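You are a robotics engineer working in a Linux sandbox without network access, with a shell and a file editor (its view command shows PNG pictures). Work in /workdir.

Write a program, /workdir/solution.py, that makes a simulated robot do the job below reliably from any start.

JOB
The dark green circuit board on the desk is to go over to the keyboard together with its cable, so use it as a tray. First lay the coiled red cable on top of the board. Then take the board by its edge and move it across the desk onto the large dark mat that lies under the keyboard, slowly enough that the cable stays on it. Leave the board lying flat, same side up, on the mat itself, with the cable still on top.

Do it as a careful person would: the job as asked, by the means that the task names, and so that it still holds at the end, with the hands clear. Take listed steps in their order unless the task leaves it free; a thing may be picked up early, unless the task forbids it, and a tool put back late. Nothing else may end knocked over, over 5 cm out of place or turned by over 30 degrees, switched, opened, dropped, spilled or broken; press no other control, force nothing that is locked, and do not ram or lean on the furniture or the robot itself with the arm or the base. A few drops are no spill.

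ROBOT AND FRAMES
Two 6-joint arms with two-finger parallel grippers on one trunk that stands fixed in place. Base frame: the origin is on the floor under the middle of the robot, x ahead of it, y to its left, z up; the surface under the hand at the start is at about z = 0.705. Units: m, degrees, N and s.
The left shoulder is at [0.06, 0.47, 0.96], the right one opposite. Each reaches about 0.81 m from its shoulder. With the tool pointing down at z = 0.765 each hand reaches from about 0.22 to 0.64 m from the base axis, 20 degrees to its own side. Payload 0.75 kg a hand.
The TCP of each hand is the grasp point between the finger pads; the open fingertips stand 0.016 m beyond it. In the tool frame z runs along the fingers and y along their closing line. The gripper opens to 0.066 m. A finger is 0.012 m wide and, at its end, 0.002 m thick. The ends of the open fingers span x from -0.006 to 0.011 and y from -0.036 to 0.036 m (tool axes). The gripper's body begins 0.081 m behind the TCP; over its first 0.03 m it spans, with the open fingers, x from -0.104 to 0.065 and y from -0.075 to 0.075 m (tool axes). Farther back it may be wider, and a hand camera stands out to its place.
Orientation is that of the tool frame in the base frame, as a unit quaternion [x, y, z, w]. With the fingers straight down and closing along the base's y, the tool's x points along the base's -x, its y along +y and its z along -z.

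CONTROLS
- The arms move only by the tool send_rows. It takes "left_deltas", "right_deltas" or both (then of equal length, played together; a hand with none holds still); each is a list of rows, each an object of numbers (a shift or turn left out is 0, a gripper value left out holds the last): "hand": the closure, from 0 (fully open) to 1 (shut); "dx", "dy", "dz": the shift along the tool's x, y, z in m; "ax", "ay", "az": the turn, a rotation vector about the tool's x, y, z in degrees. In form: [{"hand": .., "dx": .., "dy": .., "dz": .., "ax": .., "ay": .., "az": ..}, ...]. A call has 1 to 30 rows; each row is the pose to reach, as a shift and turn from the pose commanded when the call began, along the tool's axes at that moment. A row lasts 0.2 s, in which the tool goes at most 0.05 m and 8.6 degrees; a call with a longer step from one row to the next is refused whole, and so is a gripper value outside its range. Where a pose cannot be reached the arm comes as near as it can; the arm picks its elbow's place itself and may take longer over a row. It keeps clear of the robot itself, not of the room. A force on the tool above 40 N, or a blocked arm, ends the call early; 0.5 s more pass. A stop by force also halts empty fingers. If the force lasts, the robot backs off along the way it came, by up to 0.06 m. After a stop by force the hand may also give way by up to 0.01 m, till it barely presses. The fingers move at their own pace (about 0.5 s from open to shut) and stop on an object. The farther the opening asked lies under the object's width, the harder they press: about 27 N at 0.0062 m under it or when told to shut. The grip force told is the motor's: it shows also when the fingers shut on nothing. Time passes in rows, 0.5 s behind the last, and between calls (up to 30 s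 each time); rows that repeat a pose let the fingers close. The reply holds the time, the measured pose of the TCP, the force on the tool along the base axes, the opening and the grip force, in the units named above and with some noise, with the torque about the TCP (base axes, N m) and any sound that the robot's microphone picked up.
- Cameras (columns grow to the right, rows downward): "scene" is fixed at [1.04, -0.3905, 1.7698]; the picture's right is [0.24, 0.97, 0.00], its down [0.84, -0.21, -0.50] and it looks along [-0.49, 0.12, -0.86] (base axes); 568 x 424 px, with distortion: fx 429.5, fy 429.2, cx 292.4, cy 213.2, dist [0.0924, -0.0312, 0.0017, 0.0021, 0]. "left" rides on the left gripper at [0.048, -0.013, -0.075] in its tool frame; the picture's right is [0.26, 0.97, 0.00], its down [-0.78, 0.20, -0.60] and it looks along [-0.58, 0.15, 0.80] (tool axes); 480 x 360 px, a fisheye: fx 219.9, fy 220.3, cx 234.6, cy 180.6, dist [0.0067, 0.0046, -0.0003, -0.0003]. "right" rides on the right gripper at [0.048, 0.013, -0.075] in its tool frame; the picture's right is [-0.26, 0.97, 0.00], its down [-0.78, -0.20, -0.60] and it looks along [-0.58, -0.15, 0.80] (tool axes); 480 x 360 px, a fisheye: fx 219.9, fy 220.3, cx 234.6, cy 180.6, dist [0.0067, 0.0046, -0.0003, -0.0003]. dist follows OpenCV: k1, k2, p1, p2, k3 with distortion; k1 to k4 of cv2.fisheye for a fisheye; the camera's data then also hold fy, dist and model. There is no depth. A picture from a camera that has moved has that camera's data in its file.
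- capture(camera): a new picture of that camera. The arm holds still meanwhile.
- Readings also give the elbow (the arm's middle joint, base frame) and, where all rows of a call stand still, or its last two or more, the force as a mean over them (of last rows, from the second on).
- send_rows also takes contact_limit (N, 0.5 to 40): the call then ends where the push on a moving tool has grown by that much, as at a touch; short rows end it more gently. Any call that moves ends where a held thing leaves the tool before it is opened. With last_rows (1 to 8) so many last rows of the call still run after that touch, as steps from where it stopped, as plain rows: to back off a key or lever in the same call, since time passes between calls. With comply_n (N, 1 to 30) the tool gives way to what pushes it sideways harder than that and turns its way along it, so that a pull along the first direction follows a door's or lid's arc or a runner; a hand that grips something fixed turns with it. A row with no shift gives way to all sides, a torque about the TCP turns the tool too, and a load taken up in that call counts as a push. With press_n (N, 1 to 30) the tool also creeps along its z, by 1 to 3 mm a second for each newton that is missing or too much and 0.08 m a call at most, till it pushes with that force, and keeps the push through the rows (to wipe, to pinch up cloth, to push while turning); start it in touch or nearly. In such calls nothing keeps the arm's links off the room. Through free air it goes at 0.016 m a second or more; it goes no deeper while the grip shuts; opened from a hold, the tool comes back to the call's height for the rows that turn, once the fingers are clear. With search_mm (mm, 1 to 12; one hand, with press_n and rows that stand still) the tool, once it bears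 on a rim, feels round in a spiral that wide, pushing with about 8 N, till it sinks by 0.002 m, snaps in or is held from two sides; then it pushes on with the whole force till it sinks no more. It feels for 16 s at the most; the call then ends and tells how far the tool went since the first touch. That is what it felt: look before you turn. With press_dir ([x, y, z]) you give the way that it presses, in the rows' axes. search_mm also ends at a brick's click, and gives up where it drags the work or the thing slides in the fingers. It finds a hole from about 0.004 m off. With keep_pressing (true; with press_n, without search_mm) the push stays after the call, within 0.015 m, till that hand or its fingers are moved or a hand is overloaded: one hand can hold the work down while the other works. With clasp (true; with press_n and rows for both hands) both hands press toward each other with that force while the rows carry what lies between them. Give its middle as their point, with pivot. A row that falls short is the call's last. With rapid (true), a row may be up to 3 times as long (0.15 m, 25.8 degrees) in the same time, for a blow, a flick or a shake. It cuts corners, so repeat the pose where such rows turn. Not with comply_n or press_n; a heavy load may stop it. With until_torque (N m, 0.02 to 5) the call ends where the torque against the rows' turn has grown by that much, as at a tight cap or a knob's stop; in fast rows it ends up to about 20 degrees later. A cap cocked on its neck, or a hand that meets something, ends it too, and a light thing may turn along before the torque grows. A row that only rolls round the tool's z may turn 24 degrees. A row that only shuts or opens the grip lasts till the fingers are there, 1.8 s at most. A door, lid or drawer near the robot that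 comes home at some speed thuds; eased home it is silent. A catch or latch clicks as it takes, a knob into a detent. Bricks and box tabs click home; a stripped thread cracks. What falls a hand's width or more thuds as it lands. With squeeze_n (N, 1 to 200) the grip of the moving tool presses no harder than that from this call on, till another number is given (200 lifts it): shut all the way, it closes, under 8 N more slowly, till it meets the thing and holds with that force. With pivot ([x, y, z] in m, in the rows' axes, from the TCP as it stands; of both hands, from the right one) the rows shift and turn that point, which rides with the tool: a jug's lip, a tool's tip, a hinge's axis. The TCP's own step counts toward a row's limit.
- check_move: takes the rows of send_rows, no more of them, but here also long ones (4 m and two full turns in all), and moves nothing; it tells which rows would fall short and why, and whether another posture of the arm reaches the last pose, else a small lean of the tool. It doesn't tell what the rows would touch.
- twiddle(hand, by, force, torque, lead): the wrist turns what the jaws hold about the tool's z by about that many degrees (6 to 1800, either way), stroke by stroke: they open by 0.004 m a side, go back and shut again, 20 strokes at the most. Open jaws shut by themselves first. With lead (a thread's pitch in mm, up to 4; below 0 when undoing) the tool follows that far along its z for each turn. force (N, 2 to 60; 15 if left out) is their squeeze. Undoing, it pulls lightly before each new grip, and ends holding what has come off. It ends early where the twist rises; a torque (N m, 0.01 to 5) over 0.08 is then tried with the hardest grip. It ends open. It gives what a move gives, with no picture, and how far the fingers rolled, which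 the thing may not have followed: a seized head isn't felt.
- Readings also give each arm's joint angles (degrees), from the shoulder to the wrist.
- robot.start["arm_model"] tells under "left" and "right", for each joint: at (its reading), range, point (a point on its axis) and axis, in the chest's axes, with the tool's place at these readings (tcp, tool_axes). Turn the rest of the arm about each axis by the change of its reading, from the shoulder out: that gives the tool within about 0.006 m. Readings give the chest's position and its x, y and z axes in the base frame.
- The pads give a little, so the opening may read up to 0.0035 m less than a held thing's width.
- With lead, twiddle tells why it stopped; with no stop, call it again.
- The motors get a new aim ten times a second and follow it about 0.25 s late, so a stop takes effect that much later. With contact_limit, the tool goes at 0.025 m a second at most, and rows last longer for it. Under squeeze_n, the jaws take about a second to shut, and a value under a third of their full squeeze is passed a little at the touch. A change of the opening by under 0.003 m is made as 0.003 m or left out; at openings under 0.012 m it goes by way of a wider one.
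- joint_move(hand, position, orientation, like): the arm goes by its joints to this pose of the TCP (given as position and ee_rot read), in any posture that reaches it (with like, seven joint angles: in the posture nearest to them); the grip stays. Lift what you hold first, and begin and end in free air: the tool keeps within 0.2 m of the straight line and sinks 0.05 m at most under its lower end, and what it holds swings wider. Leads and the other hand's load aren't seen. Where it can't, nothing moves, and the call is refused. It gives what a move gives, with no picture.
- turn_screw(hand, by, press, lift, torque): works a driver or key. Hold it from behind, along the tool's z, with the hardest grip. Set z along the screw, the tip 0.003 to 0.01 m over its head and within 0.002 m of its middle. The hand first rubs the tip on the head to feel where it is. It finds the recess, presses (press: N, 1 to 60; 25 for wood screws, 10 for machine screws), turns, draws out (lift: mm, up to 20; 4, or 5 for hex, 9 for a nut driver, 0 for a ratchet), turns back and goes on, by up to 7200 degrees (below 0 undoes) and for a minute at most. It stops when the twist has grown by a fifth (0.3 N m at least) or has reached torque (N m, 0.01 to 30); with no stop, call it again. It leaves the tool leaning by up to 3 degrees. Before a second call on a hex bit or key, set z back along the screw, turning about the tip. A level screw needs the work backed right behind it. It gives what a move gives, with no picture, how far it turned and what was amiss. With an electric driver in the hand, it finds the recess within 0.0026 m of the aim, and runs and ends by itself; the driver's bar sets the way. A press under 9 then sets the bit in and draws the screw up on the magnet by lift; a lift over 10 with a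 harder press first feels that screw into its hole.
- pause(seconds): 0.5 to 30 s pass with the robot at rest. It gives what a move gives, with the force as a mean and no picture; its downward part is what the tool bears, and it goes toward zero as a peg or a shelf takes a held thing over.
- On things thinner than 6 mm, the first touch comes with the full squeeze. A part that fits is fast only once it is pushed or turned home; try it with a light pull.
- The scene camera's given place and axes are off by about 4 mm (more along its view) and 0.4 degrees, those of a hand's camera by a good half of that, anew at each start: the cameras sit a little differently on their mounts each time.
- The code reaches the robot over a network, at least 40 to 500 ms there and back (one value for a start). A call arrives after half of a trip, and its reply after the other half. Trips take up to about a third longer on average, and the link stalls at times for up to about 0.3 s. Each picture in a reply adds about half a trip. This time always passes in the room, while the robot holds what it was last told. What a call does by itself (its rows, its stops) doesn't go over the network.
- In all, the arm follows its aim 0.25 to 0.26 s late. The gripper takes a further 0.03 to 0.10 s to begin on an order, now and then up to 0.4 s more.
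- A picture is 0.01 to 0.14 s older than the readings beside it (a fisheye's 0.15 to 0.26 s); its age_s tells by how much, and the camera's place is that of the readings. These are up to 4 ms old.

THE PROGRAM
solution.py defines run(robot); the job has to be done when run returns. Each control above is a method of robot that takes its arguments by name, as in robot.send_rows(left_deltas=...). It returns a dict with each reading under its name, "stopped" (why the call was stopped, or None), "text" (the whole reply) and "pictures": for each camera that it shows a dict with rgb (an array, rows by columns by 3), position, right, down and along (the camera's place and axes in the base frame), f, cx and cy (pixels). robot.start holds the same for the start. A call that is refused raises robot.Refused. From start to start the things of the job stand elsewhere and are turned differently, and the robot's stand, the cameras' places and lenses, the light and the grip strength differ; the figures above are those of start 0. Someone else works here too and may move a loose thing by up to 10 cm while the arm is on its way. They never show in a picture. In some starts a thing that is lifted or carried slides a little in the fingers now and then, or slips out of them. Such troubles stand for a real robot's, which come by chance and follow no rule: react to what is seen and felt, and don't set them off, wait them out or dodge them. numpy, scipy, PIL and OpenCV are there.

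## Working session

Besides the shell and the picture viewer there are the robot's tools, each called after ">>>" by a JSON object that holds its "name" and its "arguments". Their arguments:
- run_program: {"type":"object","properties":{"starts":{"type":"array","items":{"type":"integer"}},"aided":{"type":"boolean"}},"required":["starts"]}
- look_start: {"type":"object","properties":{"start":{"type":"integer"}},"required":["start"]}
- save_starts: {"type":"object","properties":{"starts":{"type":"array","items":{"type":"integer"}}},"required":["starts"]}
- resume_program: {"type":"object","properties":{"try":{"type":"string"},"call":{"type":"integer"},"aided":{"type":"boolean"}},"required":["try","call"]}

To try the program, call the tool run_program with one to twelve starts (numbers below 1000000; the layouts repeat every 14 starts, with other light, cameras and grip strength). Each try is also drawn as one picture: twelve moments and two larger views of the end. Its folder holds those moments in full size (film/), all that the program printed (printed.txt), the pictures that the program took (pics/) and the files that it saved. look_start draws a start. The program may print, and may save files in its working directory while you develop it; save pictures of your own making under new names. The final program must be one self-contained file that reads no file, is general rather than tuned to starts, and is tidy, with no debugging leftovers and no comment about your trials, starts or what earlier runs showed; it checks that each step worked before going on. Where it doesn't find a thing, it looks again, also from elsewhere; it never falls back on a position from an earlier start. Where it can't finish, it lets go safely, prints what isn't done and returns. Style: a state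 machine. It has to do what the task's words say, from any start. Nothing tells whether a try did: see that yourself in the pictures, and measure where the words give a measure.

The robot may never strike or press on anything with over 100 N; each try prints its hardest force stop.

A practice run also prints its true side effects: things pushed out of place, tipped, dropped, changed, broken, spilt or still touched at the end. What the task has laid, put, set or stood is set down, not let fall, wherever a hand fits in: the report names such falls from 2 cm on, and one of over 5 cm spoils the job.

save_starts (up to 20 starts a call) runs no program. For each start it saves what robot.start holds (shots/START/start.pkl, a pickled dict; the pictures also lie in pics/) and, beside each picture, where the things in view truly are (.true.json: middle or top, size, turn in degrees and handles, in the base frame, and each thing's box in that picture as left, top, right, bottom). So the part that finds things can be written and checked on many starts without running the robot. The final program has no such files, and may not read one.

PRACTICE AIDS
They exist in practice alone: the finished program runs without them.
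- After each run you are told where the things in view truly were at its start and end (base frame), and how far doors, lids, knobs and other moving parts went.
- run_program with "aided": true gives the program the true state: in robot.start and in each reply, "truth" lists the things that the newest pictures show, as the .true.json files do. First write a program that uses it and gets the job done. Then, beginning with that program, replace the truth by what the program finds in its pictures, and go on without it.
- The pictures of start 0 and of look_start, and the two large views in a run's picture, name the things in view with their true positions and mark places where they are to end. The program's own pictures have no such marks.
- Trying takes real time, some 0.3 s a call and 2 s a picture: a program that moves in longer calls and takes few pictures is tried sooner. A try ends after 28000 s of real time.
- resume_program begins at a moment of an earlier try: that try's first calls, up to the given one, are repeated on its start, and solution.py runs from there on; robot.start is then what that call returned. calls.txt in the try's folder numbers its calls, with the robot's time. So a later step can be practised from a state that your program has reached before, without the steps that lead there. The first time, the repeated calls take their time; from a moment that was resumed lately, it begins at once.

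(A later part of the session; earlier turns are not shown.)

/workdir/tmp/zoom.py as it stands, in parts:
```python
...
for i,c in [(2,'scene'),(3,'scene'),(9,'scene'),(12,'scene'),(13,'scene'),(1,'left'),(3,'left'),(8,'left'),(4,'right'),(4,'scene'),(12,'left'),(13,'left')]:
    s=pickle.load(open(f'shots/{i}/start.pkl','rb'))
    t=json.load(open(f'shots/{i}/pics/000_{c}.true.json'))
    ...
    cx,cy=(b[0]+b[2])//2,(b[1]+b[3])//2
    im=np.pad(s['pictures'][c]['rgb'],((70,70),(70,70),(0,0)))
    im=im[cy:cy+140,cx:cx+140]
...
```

View /workdir/tmp/z.png

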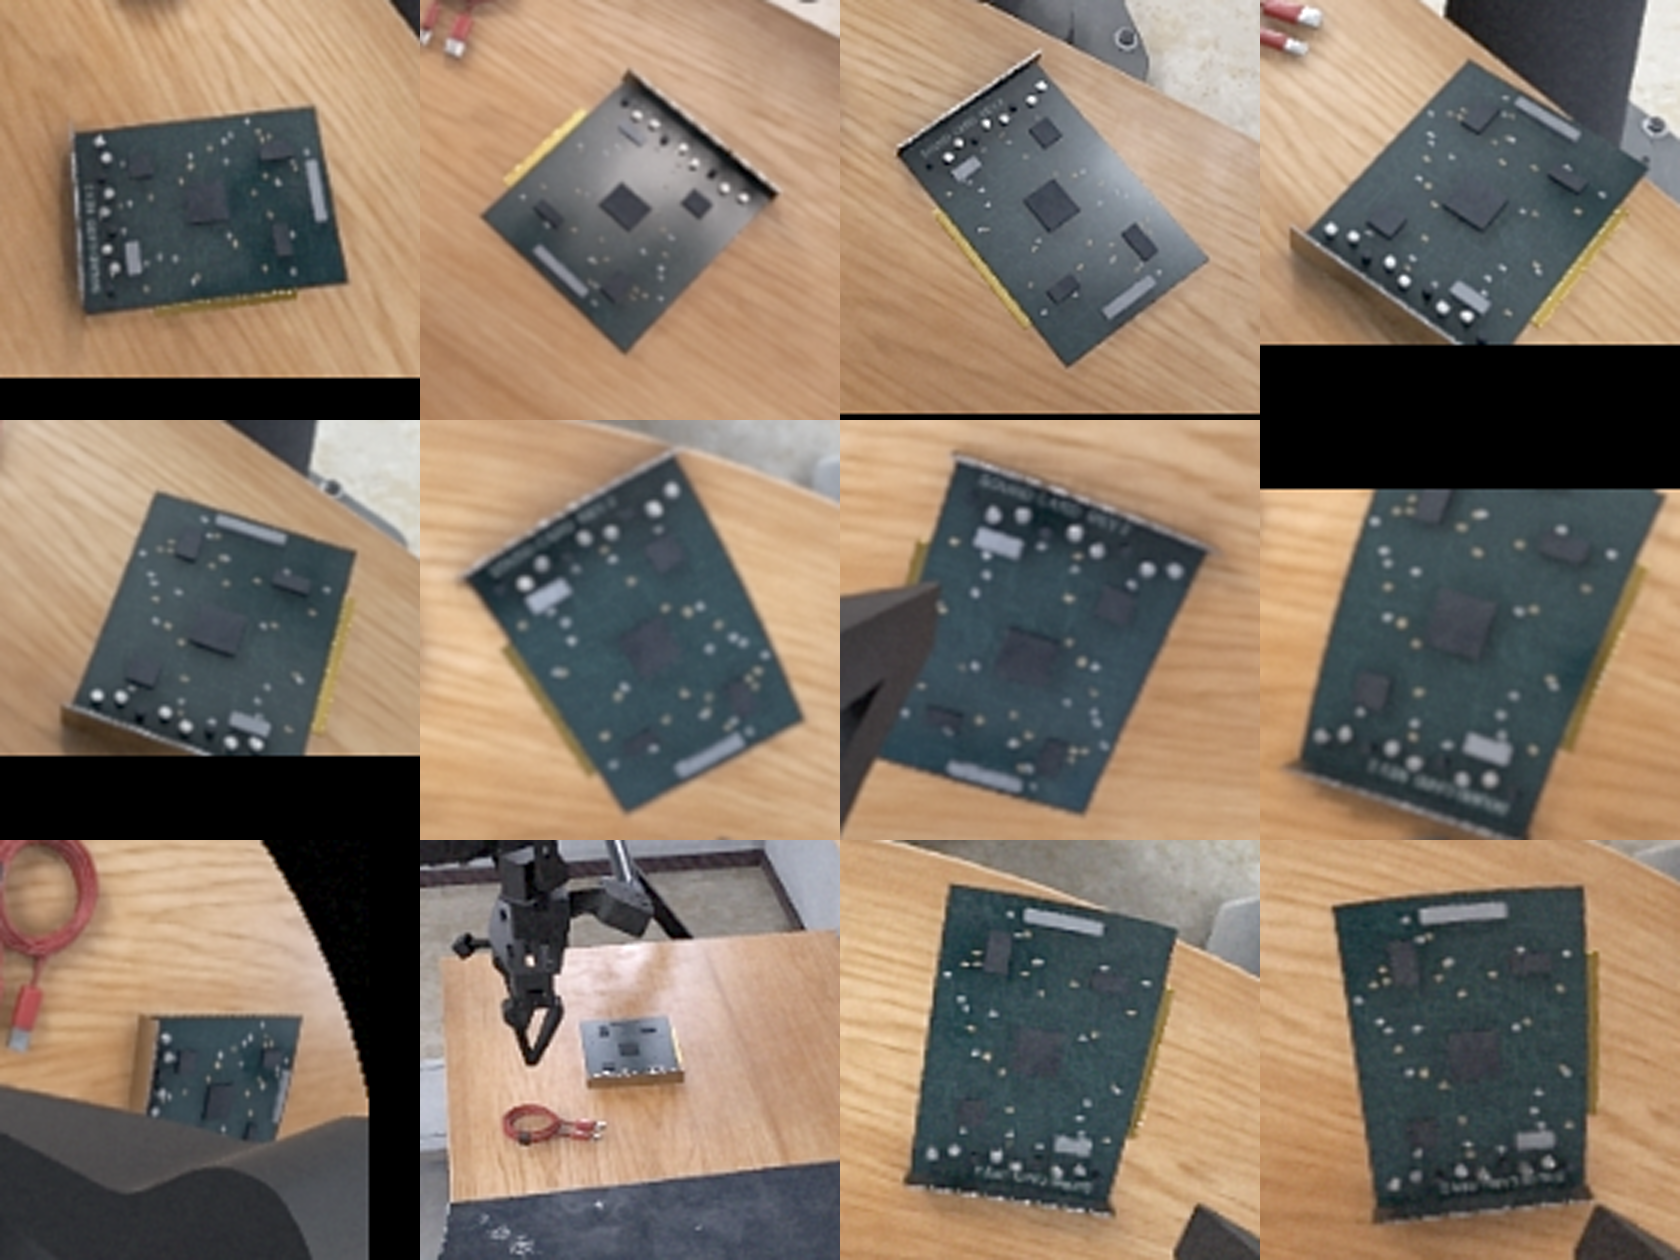

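```bash
cd /workdir; cat > tmp/geo.py <<'E'
import numpy as np, cv2
def project(cam,P):
    d=np.asarray(P,float)-cam['position']
    x=d@cam['right'];y=d@cam['down'];z=d@cam['along']
    k=cam['dist']
    if cam['model']=='fisheye':
        r=np.hypot(x,y)+1e-12;th=np.arctan2(r,z)
        td=th*(1+k[0]*th**2+k[1]*th**4+k[2]*th**6+k[3]*th**8)
        a=td*x/r;b=td*y/r
    else:
        z=np.maximum(z,1e-6)
        x=x/z;y=y/z;r2=np.minimum(x*x+y*y,1.5)
        g=1+k[0]*r2+k[1]*r2**2+k[4]*r2**3
        a=x*g+2*k[2]*x*y+k[3]*(r2+2*x*x);b=y*g+k[2]*(r2+2*y*y)+2*k[3]*x*y
    return np.stack([cam['f']*a+cam['cx'],cam['fy']*b+cam['cy']],-1)
def top(cam,x0,x1,y0,y1,res,z=0.705):
    X,Y=np.meshgrid(np.arange(x1,x0,-res),np.arange(y1,y0,-res),indexing='ij')
    uv=project(cam,np.stack([X,Y,np.full_like(X,z)],-1)).astype(np.float32)
    return cv2.remap(cam['rgb'],uv[...,0],uv[...,1],cv2.INTER_CUBIC)
E
cat > tmp/tops.py <<'E'
import sys; sys.path.insert(0,'tmp')
from geo import *
import pickle
L=[]
for i in [0,1,2,3,7,9]:
    s=pickle.load(open(f'shots/{i}/start.pkl','rb'))
    r=0.0016
    im=top(s['pictures']['scene'],0.1,0.9,-0.7,0.6,r)
    im=(255*(im/255.)**0.7).astype(np.uint8)
    px=lambda x,y:(int((0.6-y)/r),int((0.9-x)/r))
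    for x in np.arange(0.1,0.91,0.1):
        for y in np.arange(-0.7,0.61,0.1):
            cv2.circle(im,px(x,y),2 if abs(y)>0.01 else 4,(255,255,0),-1)
        cv2.putText(im,'%.1f'%x,px(x,0.6),0,0.5,(255,255,0))
    for sy in (0.47,-0.47):
        for R in (0.6,0.7): cv2.circle(im,px(0.06,sy),int(R/r),(0,255,255),1)
    cv2.putText(im,str(i),(50,25),0,0.9,(255,255,0),2)
    L.append(im)
M=np.vstack([np.hstack(L[r*2:r*2+2]) for r in range(3)])
cv2.imwrite('tmp/z.png',M[:,:,::-1])
E
python3 tmp/tops.py
```

```text
(no output)
```

View /workdir/tmp/z.png

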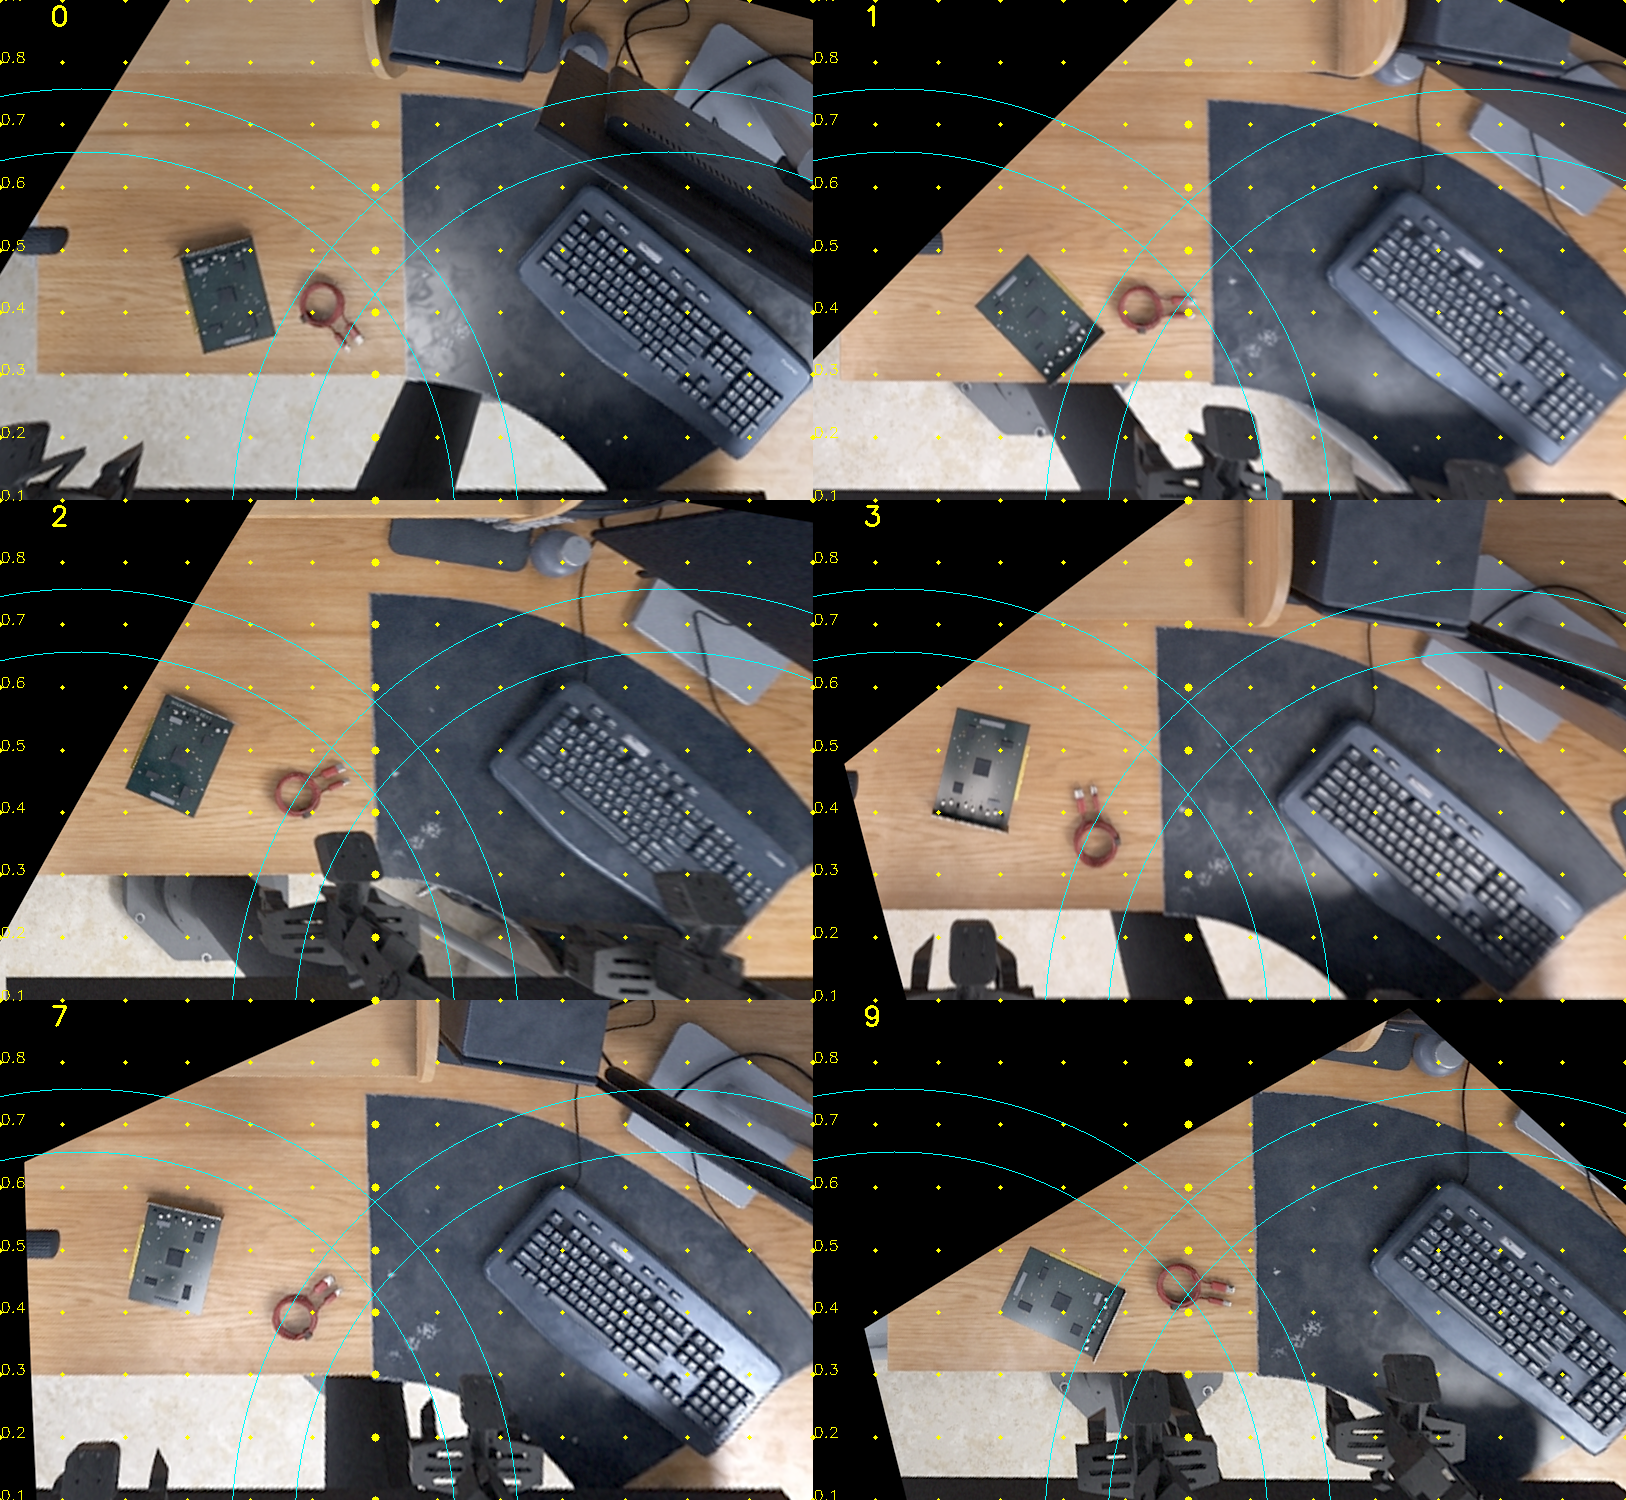

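```bash
cd /workdir; cat > solution.py <<'E'
import numpy as np, pickle, time
from scipy.spatial.transform import Rotation as Rot

LOG=[]
def down(yaw, lean=0.0, roll=0.0):
    R0=np.diag([-1.,1.,-1.])
    return Rot.from_euler('z',yaw,degrees=True).as_matrix()@R0@Rot.from_euler('y',lean,degrees=True).as_matrix()@Rot.from_euler('x',roll,degrees=True).as_matrix()

class Arm:
    def __init__(s,robot,name):
        s.r=robot;s.n=name;s.last=robot.start
        s.p,s.R=s.pose()
    def pose(s):
        return np.array(s.last[s.n+'_position']),Rot.from_quat(s.last[s.n+'_ee_rot']).as_matrix()
    def go(s,p,R,step=0.03,hand=None,hold=2,**kw):
        d=s.R.T@(np.array(p)-s.p);rv=Rot.from_matrix(s.R.T@R).as_rotvec(degrees=True)
        n=int(max(1,np.ceil(np.linalg.norm(d)/step),np.ceil(np.linalg.norm(rv)/8)))
        rows=[]
        for i in list(range(1,n+1))+[n]*hold:
            f=i/n
            row=dict(zip(['dx','dy','dz','ax','ay','az'],[float(v) for v in np.r_[d*f,rv*f]]))
            if hand is not None: row['hand']=hand
            rows.append(row)
        s.last=s.r.send_rows(**{s.n+'_deltas':rows},**kw)
        s.p,s.R=np.array(p),R
        mp,mR=s.pose()
        print('go',np.round(p,4),'err mm',np.round((mp-p)*1000,1),'deg',np.round(Rot.from_matrix(mR@R.T).as_rotvec(degrees=True),2),'F',s.last[s.n+'_ft_force'],s.last['stopped'],list(s.last.get('pictures',{})),s.last['time'])
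    def cap(s,cam=None):
        s.last=s.r.capture(camera=cam or s.n)
        LOG.append(dict(s.last,cmd=(s.p,s.R),arm=s.n))

def run(robot):
    T={t['name']:t for t in robot.start['truth']['things']} if isinstance(robot.start['truth'],dict) else {t['name']:t for t in robot.start['truth']}
    print(repr(robot.start['truth'])[:600])
    b=np.array(T['sound card']['centre']);c=np.array(T['coiled cable']['centre'])
    L=Arm(robot,'left')
    LOG.append(dict(robot.start))
    for k,(dx,dy,z,yaw,lean) in enumerate([(0,0,0.85,0,0),(-0.03,0,0.80,0,0),(0,0,0.77,14,0),(0.06,0.02,0.76,14,0),(0.04,0.0,0.76,-76,0),(0.08,0.02,0.76,-76,0),(0,0,0.8,-30,-25),(0,0,0.8,-30,25),(0,0,0.8,60,0),(0,0,0.8,0,0)]):
        L.go([b[0]+dx,b[1]+dy,z],down(yaw,lean))
        if k==0: print(L.last['text'])
        L.cap()
        if k==0: print(L.last['text'])
    L.go([c[0],c[1],0.78],down(-30,0));L.cap()
    L.go([c[0],c[1],0.75],down(-30,0));L.cap()
    L.go([c[0],c[1],0.75],down(-30,0),hand=0.7,hold=4);L.cap()
    L.go([c[0],c[1],0.75],down(-30,0),hand=1.0,hold=4);L.cap()
    print(L.last['text'])
    L.cap('scene')
    print(robot.check_move(left_deltas=[dict(dy=-0.3)])['text'])
    pickle.dump(LOG,open('log.pkl','wb'))
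E
```

```text
(no output)
```

>>> {"name": "run_program", "arguments": {"starts": [0], "aided": true}}

```text
start 0: the program ran to its end; ended at 38 s after 30 calls; force stops 0; side effects: none; picture: runs/002_start0/film.png
truly, at the start (base frame, m): coiled cable middle [0.401, 0.077, 0.712], turned -142.0 degrees; sound card middle [0.429, 0.242, 0.714], turned -76.0 degrees; desk pad middle [0.417, -0.41, 0.696], turned -90.0 degrees; control key middle [0.486, -0.269, 0.726], slid to -0.0 (shut 0.0, open 0.004); function key middle [0.469, -0.289, 0.726], slid to -0.0 (shut 0.0, open 0.004); alt key middle [0.454, -0.308, 0.726], slid to -0.0 (shut 0.0, open 0.004); shift key middle [0.496, -0.287, 0.727], slid to -0.0 (shut 0.0, open 0.004); letter z key middle [0.476, -0.311, 0.727], slid to -0.0 (shut 0.0, open 0.004); letter x key middle [0.464, -0.325, 0.727], slid to -0.0 (shut 0.0, open 0.004); caps lock key middle [0.514, -0.296, 0.728], slid to -0.0 (shut 0.0, open 0.004); letter c key middle [0.452, -0.34, 0.727], slid to -0.0 (shut 0.0, open 0.004); letter a key middle [0.497, -0.316, 0.728], slid to -0.0 (shut 0.0, open 0.004); letter s key middle [0.485, -0.33, 0.728], slid to -0.0 (shut 0.0, open 0.004); letter v key middle [0.44, -0.354, 0.727], slid to -0.0 (shut 0.0, open 0.004); space key middle [0.404, -0.367, 0.726], slid to -0.0 (shut 0.0, open 0.004); letter d key middle [0.472, -0.345, 0.728], slid to -0.0 (shut 0.0, open 0.004)
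truly, at the end (base frame, m): coiled cable middle [0.401, 0.077, 0.712], turned -142.0 degrees; sound card middle [0.429, 0.242, 0.714], turned -76.0 degrees; desk pad middle [0.417, -0.41, 0.696], turned -90.0 degrees; control key middle [0.486, -0.269, 0.726], slid to -0.0 (shut 0.0, open 0.004); function key middle [0.469, -0.289, 0.726], slid to -0.0 (shut 0.0, open 0.004); alt key middle [0.454, -0.308, 0.726], slid to -0.0 (shut 0.0, open 0.004); shift key middle [0.496, -0.287, 0.727], slid to -0.0 (shut 0.0, open 0.004); letter z key middle [0.476, -0.311, 0.727], slid to -0.0 (shut 0.0, open 0.004); letter x key middle [0.464, -0.325, 0.727], slid to -0.0 (shut 0.0, open 0.004); caps lock key middle [0.514, -0.296, 0.728], slid to -0.0 (shut 0.0, open 0.004); letter c key middle [0.452, -0.34, 0.727], slid to -0.0 (shut 0.0, open 0.004); letter a key middle [0.497, -0.316, 0.728], slid to -0.0 (shut 0.0, open 0.004); letter s key middle [0.485, -0.33, 0.728], slid to -0.0 (shut 0.0, open 0.004); letter v key middle [0.44, -0.354, 0.727], slid to -0.0 (shut 0.0, open 0.004); space key middle [0.404, -0.367, 0.726], slid to -0.0 (shut 0.0, open 0.004); letter d key middle [0.472, -0.345, 0.728], slid to -0.0 (shut 0.0, open 0.004)
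truly, parts that move: control key slides from 0 (shut) to 4 (open) mm: -0 at the start, -0 to -0 on the way, -0 at the end; function key slides from 0 (shut) to 4 (open) mm: -0 at the start, -0 to -0 on the way, -0 at the end; alt key slides from 0 (shut) to 4 (open) mm: -0 at the start, -0 to -0 on the way, -0 at the end; shift key slides from 0 (shut) to 4 (open) mm: -0 at the start, -0 to -0 on the way, -0 at the end; letter z key slides from 0 (shut) to 4 (open) mm: -0 at the start, -0 to -0 on the way, -0 at the end; letter x key slides from 0 (shut) to 4 (open) mm: -0 at the start, -0 to -0 on the way, -0 at the end; caps lock key slides from 0 (shut) to 4 (open) mm: -0 at the start, -0 to -0 on the way, -0 at the end; letter c key slides from 0 (shut) to 4 (open) mm: -0 at the start, -0 to -0 on the way, -0 at the end
.0, 0.004]}, {'name': 'function key
go [0.429 0.242 0.85 ] err mm [ 1.3 -1.9  6.2] deg [-0.46 -0.34 -0.23] F [2.6, -2.3, 3.9] None [] 2.3
time: 2.3
left_position: [0.4303, 0.2401, 0.8562]
left_ee_rot: [0.002, 1.0, -0.004, 0.003]
left_ft_force: [2.6, -2.3, 3.9]
left_mean force: [1.54, -1.58, 5.43]
left_moment: [0.3, 0.35, -0.01]
left_finger_gap: 0.066
left_finger_force: 0.0
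left_joint angles: [31.7, 24.0, 0.0, 96.8, 0.2, 58.7, 31.4]
left_elbow: [0.2101, 0.3771, 1.21]
right_position: [0.3374, -0.1057, 1.0069]
right_ee_rot: [-0.001, 1.0, -0.006, -0.004]
right_ft_force: [-5.8, -7.1, -5.0]
right_mean force: [-5.68, -8.23, -4.83]
right_moment: [0.36, -0.17, 0.04]
right_finger_gap: 0.066
right_finger_force: 0.1
right_joint angles: [52.7, 20.5, 0.0, 72.0, 0.0, 88.3, 52.6]
right_elbow: [0.1569, -0.342, 1.2198]
left joints allow a turn about the tool's z of: [200.0, -140.0]
chest position: [-0.0001, -0.0001, 0.9601]
chest axes: [[1.0, 0.0, 0.0], [0.0, 1.0, 0.0], [0.0, 0.0, 1.0]]
taken
go [0.399 0.242 0.8  ] err mm [3.6 0.3 6.1] deg [-0.46 -0.46 -0.34] F [1.0, -1.5, 5.8] None [] 4.2
go [0.429 0.242 0.77 ] err mm [-1.2  0.7  3.2] deg [-0.34 -0.04 -0.45] F [-11.3, 5.4, 6.2] None [] 6.2
go [0.489 0.262 0.76 ] err mm [ 1.  -1.7  3.3] deg [-0.55 -0.18  0.01] F [-13.9, 5.5, 3.1] None [] 8.3
go [0.469 0.242 0.76 ] err mm [-1.5  1.6 -7.1] deg [0.15 0.75 0.54] F [11.5, -6.1, -4.1] None [] 12.3
go [0.509 0.262 0.76 ] err mm [-0.6 -2.4  4.2] deg [-0.51 -0.47  0.13] F [-15.7, 6.8, 3.4] None [] 14.2
go [0.429 0.242 0.8  ] err mm [-1.8  1.6 -8.5] deg [0.7  1.29 0.05] F [12.5, -5.1, -7.8] None [] 17.2
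go [0.429 0.242 0.8  ] err mm [-0.7 -1.4  3.9] deg [-0.49 -0.48  0.03] F [-15.3, 8.6, 2.4] None [] 20.1
go [0.429 0.242 0.8  ] err mm [ -2.8   1.3 -10.4] deg [0.38 1.41 0.1 ] F [15.0, -7.9, -7.2] None [] 24.1
go [0.429 0.242 0.8  ] err mm [ -3.5   1.  -10.5] deg [0.46 1.15 0.23] F [11.4, -7.5, -6.6] None [] 27.2
go [0.401 0.077 0.78 ] err mm [2.1 1.3 5.3] deg [-0.28 -0.16  0.34] F [-12.2, 15.5, 2.5] None [] 30.0
go [0.401 0.077 0.75 ] err mm [2.3 0.9 6.9] deg [-0.14 -0.08  0.2 ] F [-7.7, 7.1, 5.2] None [] 31.9
go [0.401 0.077 0.75 ] err mm [ 2.7 -0.2  6.5] deg [-0.31 -0.27  0.2 ] F [-2.4, 3.1, 3.5] None [] 34.3
go [0.401 0.077 0.75 ] err mm [ 2.5 -0.3  5.8] deg [-0.31 -0.27  0.2 ] F [-9.6, 10.6, 3.9] None [] 36.6
taken
left hand would fall short: row 1 (row 1: joint 2 at its end (1 is at the shoulder); short by 0.13 m and 0.0 degrees; no clear posture reaches the last pose from here)
```

```bash
cd /workdir; ls runs/002_start0 runs/002_start0/pics; head -c 900 runs/002_start0/printed.txt; cat runs/002_start0/calls.txt | head -5 | cut -c1-200; cat > tmp/show.py <<'E'
import sys,glob,cv2,numpy as np
def mont(ims,cols,out,scale=1,gamma=0.75):
    h=max(x.shape[0] for x in ims);w=max(x.shape[1] for x in ims)
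    L=[np.pad(x,((0,h-x.shape[0]),(0,w-x.shape[1]),(0,0))) for x in ims]
    while len(L)%cols: L.append(np.zeros_like(L[0]))
    M=np.vstack([np.hstack(L[r:r+cols]) for r in range(0,len(L),cols)])
    M=(255*(M/255.)**gamma).astype(np.uint8)
    if scale!=1: M=cv2.resize(M,None,fx=scale,fy=scale,interpolation=cv2.INTER_AREA if scale<1 else cv2.INTER_CUBIC)
    cv2.imwrite(out,M)
if __name__=='__main__':
    cols=int(sys.argv[1]);scale=float(sys.argv[2]);ims=[]
    for f in sys.argv[3:]:
        im=cv2.imread(f);cv2.putText(im,f.split('/')[-1][:-4],(3,15),0,0.5,(0,255,255),1);ims.append(im)
    mont(ims,cols,'/workdir/tmp/z.png',scale)
E
python3 tmp/show.py 4 1 $(ls runs/002_start0/pics/*left.png | tail -14)
```

```text
runs/002_start0:
calls.txt
film
film.png
log.pkl
pics
printed.txt
solution.py

runs/002_start0/pics:
000_left.json
000_left.png
000_right.json
000_right.png
000_scene.json
000_scene.png
002_left.json
002_left.png
004_left.json
004_left.png
007_left.json
007_left.png
009_left.json
009_left.png
012_left.json
012_left.png
014_left.json
014_left.png
016_left.json
016_left.png
019_left.json
019_left.png
022_left.json
022_left.png
024_left.json
024_left.png
027_left.json
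027_left.png
029_left.json
029_left.png
031_left.json
031_left.png
034_left.json
034_left.png
035_scene.json
035_scene.png
[{'name': 'coiled cable', 'centre': [0.401, 0.077, 0.712], 'size': [0.112, 0.069, 0.014], 'yaw': -142.0, 'tilt': 0, 'foot_top_z': [0.705, 0.719]}, {'name': 'sound card', 'centre': [0.429, 0.242, 0.714], 'size': [0.124, 0.166, 0.018], 'yaw': -76.0, 'tilt': 0, 'foot_top_z': [0.705, 0.723]}, {'name': 'desk pad', 'centre': [0.417, -0.41, 0.696], 'size': [0.755, 0.669, 0.022], 'yaw': -90.0, 'tilt': 0, 'foot_top_z': [0.685, 0.707]}, {'name': 'control key', 'centre': [0.486, -0.269, 0.726], 'moves': 'slides', 'axis': [0.04, -0.04, -1.0], 'now': -0.0, 'shut_open': [0.0, 0.004]}, {'name': 'function key
go [0.429 0.242 0.85 ] err mm [ 1.3 -1.9  6.2] deg [-0.46 -0.34 -0.23] F [2.6, -2.3, 3.9] None [] 2.3
time: 2.3
left_position: [0.4303, 0.2401, 0.8562]
left_ee_rot: [0.002, 1.0, -0.004, 0.003]
left_ft_force: [2.6, -2.3, 3.9]
left_mean force: [1.54, -1.58, 5.43]
left_moment: [0.3, 0.35, -0.01]
left_1 2.3 s send_rows
2 2.5 s capture
3 4.2 s send_rows
4 4.5 s capture
5 6.2 s send_rows
```

View /workdir/tmp/z.png

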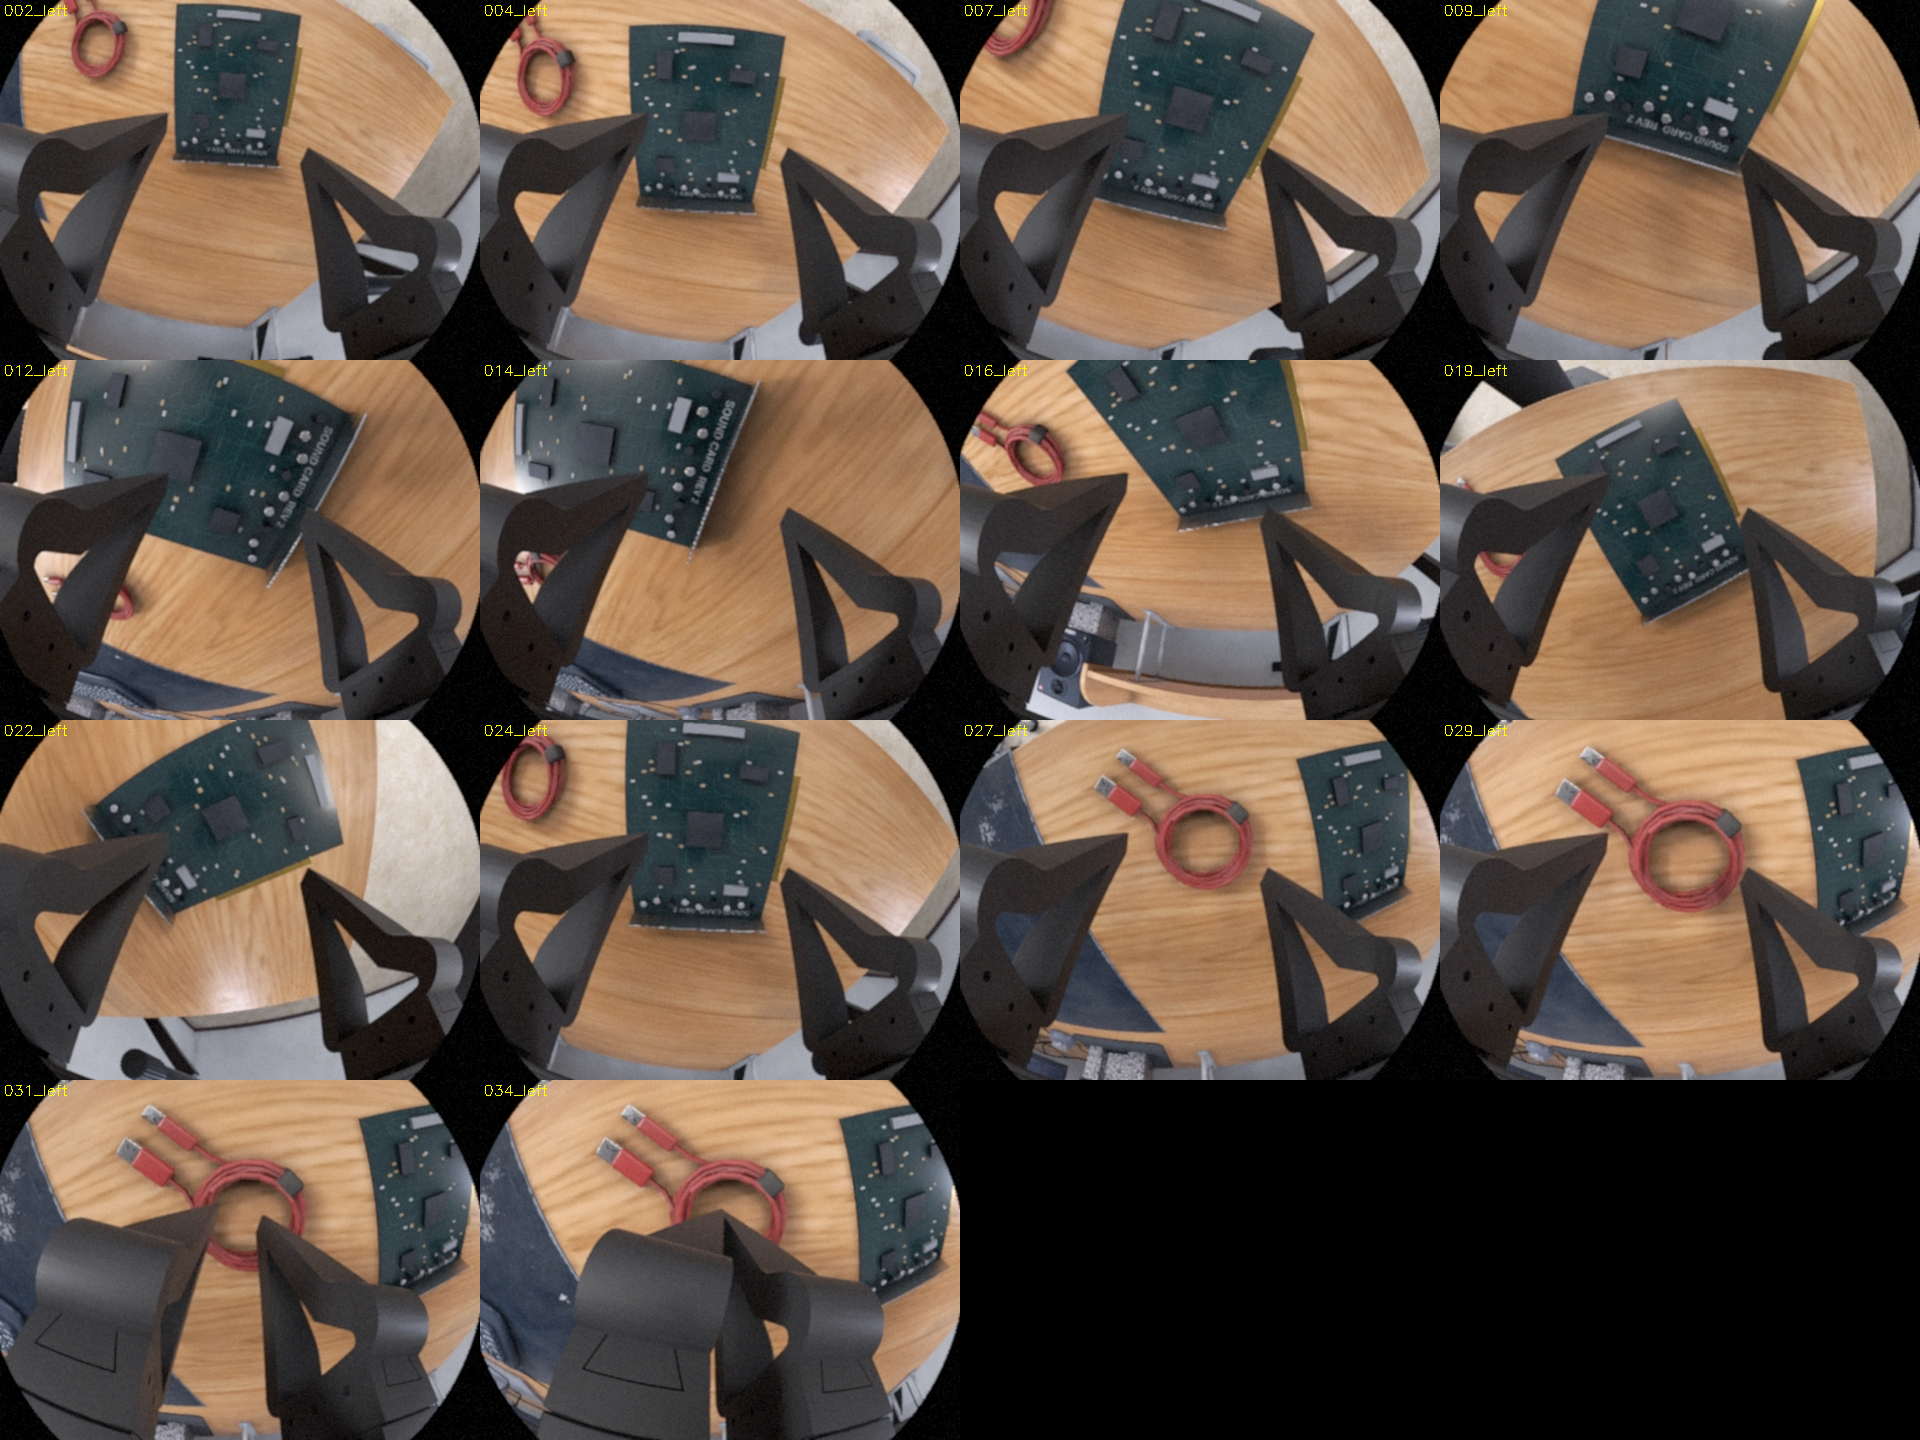

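```bash
cd /workdir; cat > tmp/rect.py <<'E'
import sys; sys.path.insert(0,'tmp')
from geo import *
from show import mont
import pickle
from scipy.spatial.transform import Rotation as Rot
LOG=pickle.load(open('runs/002_start0/log.pkl','rb'))
Rb=Rot.from_euler('z',-76,degrees=True).as_matrix();pb=np.array([0.429,0.242,0.705])
def rect(cam,res=0.0005,z=0.002,hw=0.1,hl=0.12):
    V,U=np.meshgrid(np.arange(hl,-hl,-res),np.arange(-hw,hw,res),indexing='ij')
    P=np.stack([U,V,np.full_like(U,z)],-1)@Rb.T+pb
    uv=project(cam,P).astype(np.float32)
    im=cv2.remap(cam['rgb'],uv[...,0],uv[...,1],cv2.INTER_CUBIC)
    cv2.rectangle(im,(int((hw-0.062)/res),int((hl-0.083)/res)),(int((hw+0.062)/res),int((hl+0.083)/res)),(0,255,255),1)
    return im[:,:,::-1].copy()
ims=[rect(LOG[0]['pictures']['scene']),rect(LOG[0]['pictures']['left'])]+[rect(LOG[i]['pictures']['left']) for i in (1,2,5,7,9,10)]
mont(ims,4,'tmp/z.png')
print(LOG[1]['truth'][:2])
E
python3 tmp/rect.py
```

```text
[{'name': 'coiled cable', 'centre': [0.401, 0.077, 0.712], 'size': [0.112, 0.069, 0.014], 'yaw': -142.0, 'tilt': 0, 'foot_top_z': [0.705, 0.719]}, {'name': 'sound card', 'centre': [0.429, 0.242, 0.714], 'size': [0.124, 0.166, 0.018], 'yaw': -76.0, 'tilt': 0, 'foot_top_z': [0.705, 0.723]}]
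```

View /workdir/tmp/z.png

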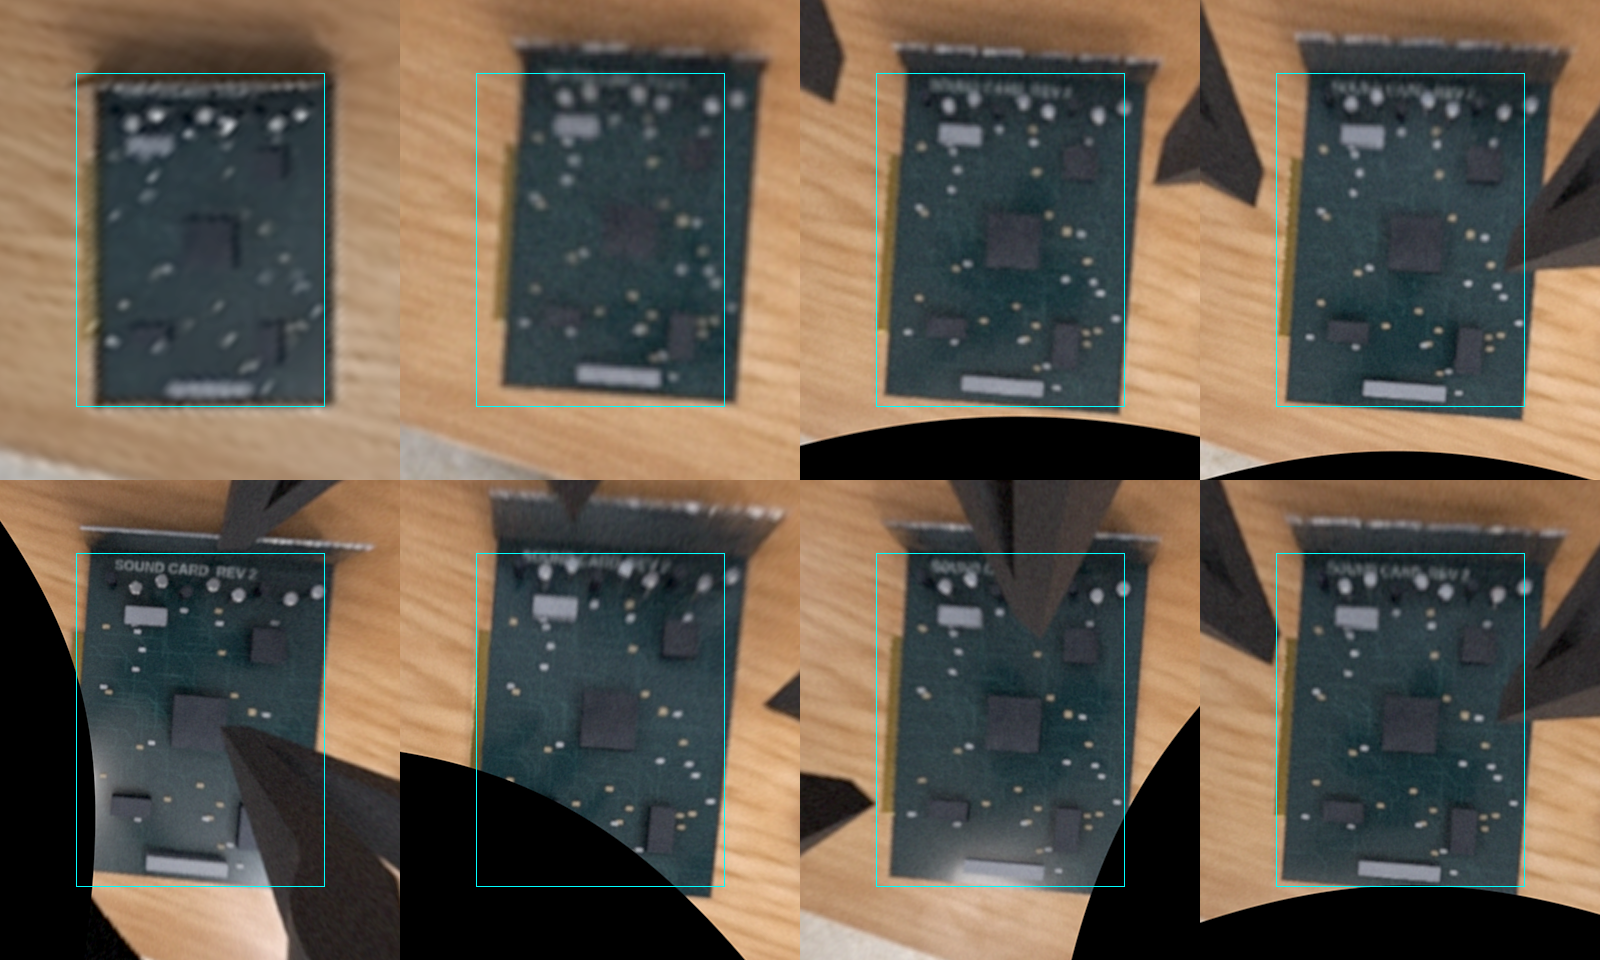

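```bash
cd /workdir; cat > tmp/ba.py <<'E'
import sys; sys.path.insert(0,'tmp')
from geo import *
from show import mont
import pickle
from scipy.spatial.transform import Rotation as Rot
from scipy.optimize import least_squares
from scipy import ndimage as ndi
LOG=pickle.load(open('runs/002_start0/log.pkl','rb'))
Rb=Rot.from_euler('z',-76,degrees=True).as_matrix();pb=np.array([0.429,0.242,0.705])
def incam(cam):
    c=dict(cam);c['position']=Rb.T@(cam['position']-pb)
    M=Rot.from_matrix(Rb.T@np.stack([cam['right'],cam['down'],cam['along']],1)).as_matrix()
    c['right'],c['down'],c['along']=M.T
    return c
def moved(cam,x):
    c=dict(cam);D=Rot.from_rotvec(x[3:]).as_matrix()
    c['position']=D@cam['position']+x[:3]
    for k in('right','down','along'): c[k]=D@cam[k]
    return c
res=0.0004;hw=0.08;hl=0.11
def rect(cam,z=0.0026):
    V,U=np.meshgrid(np.arange(hl,-hl,-res),np.arange(-hw,hw,res),indexing='ij')
    P=np.stack([U,V,np.full_like(U,z)],-1)
    uv=project(cam,P).astype(np.float32)
    return cv2.remap(cam['rgb'],uv[...,0],uv[...,1],cv2.INTER_CUBIC),P
def blobs(cam):
    im,P=rect(cam)
    g=im[...,1].astype(np.float32)
    d=cv2.GaussianBlur(g,(0,0),2.2)-cv2.GaussianBlur(g,(0,0),5)
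    bg=cv2.medianBlur(im[...,0].copy(),31)
    pk=(d==ndi.maximum_filter(d,7))&(d>6)&(bg<90)
    out=[]
    for i,j in zip(*np.nonzero(pk)):
        if i<1 or j<1 or i>=d.shape[0]-1 or j>=d.shape[1]-1: continue
        di=0.5*(d[i-1,j]-d[i+1,j])/(d[i-1,j]-2*d[i,j]+d[i+1,j]);dj=0.5*(d[i,j-1]-d[i,j+1])/(d[i,j-1]-2*d[i,j]+d[i,j+1])
        out.append(P[i,j]+[dj*res,-di*res,0])
    return np.array(out)
if __name__=='__main__':
    cam=incam(LOG[2]['pictures']['left'])
    # corners in the earlier rectified picture
    px=np.array([[1287-1200,402],[1523-1200,419],[1299-1200,37],[1570-1200,51]])
    P=np.c_[px[:,0]*0.0005-0.1,0.12-px[:,1]*0.0005,np.full(4,0.002)]
    uv=project(cam,P)
    M=np.array([[-0.056,-0.083,0.0016],[0.060,-0.083,0.0016],[-0.058,0.082,0.018],[0.062,0.082,0.018]])
    r=least_squares(lambda x:np.r_[(project(moved(cam,x),M)-uv).ravel(),x[3:]*10],np.zeros(6))
    print(r.x,r.fun)
    c=moved(cam,r.x)
    im,P=rect(c);im=cv2.resize(im,None,fx=2,fy=2,interpolation=cv2.INTER_CUBIC)[:,:,::-1].copy()
    B=blobs(c)
    for k,b in enumerate(B):
        p=(int((b[0]+hw)/res*2),int((hl-b[1])/res*2))
        cv2.circle(im,p,8,(0,255,255),1);cv2.putText(im,str(k),(p[0]+8,p[1]),0,0.45,(0,255,255))
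    mont([im],1,'tmp/z.png')
    pickle.dump((r.x,B),open('tmp/b0.pkl','wb'))
E
python3 tmp/ba.py
```

```text
[-0.00647717  0.0017903  -0.00302361  0.00454     0.019743    0.07446205] [-0.21286995  0.08148415 -0.07741752 -0.38986891 -0.2614716   0.24560037
  0.58045968  0.06030837  0.04539998  0.19742996  0.74462053]
```

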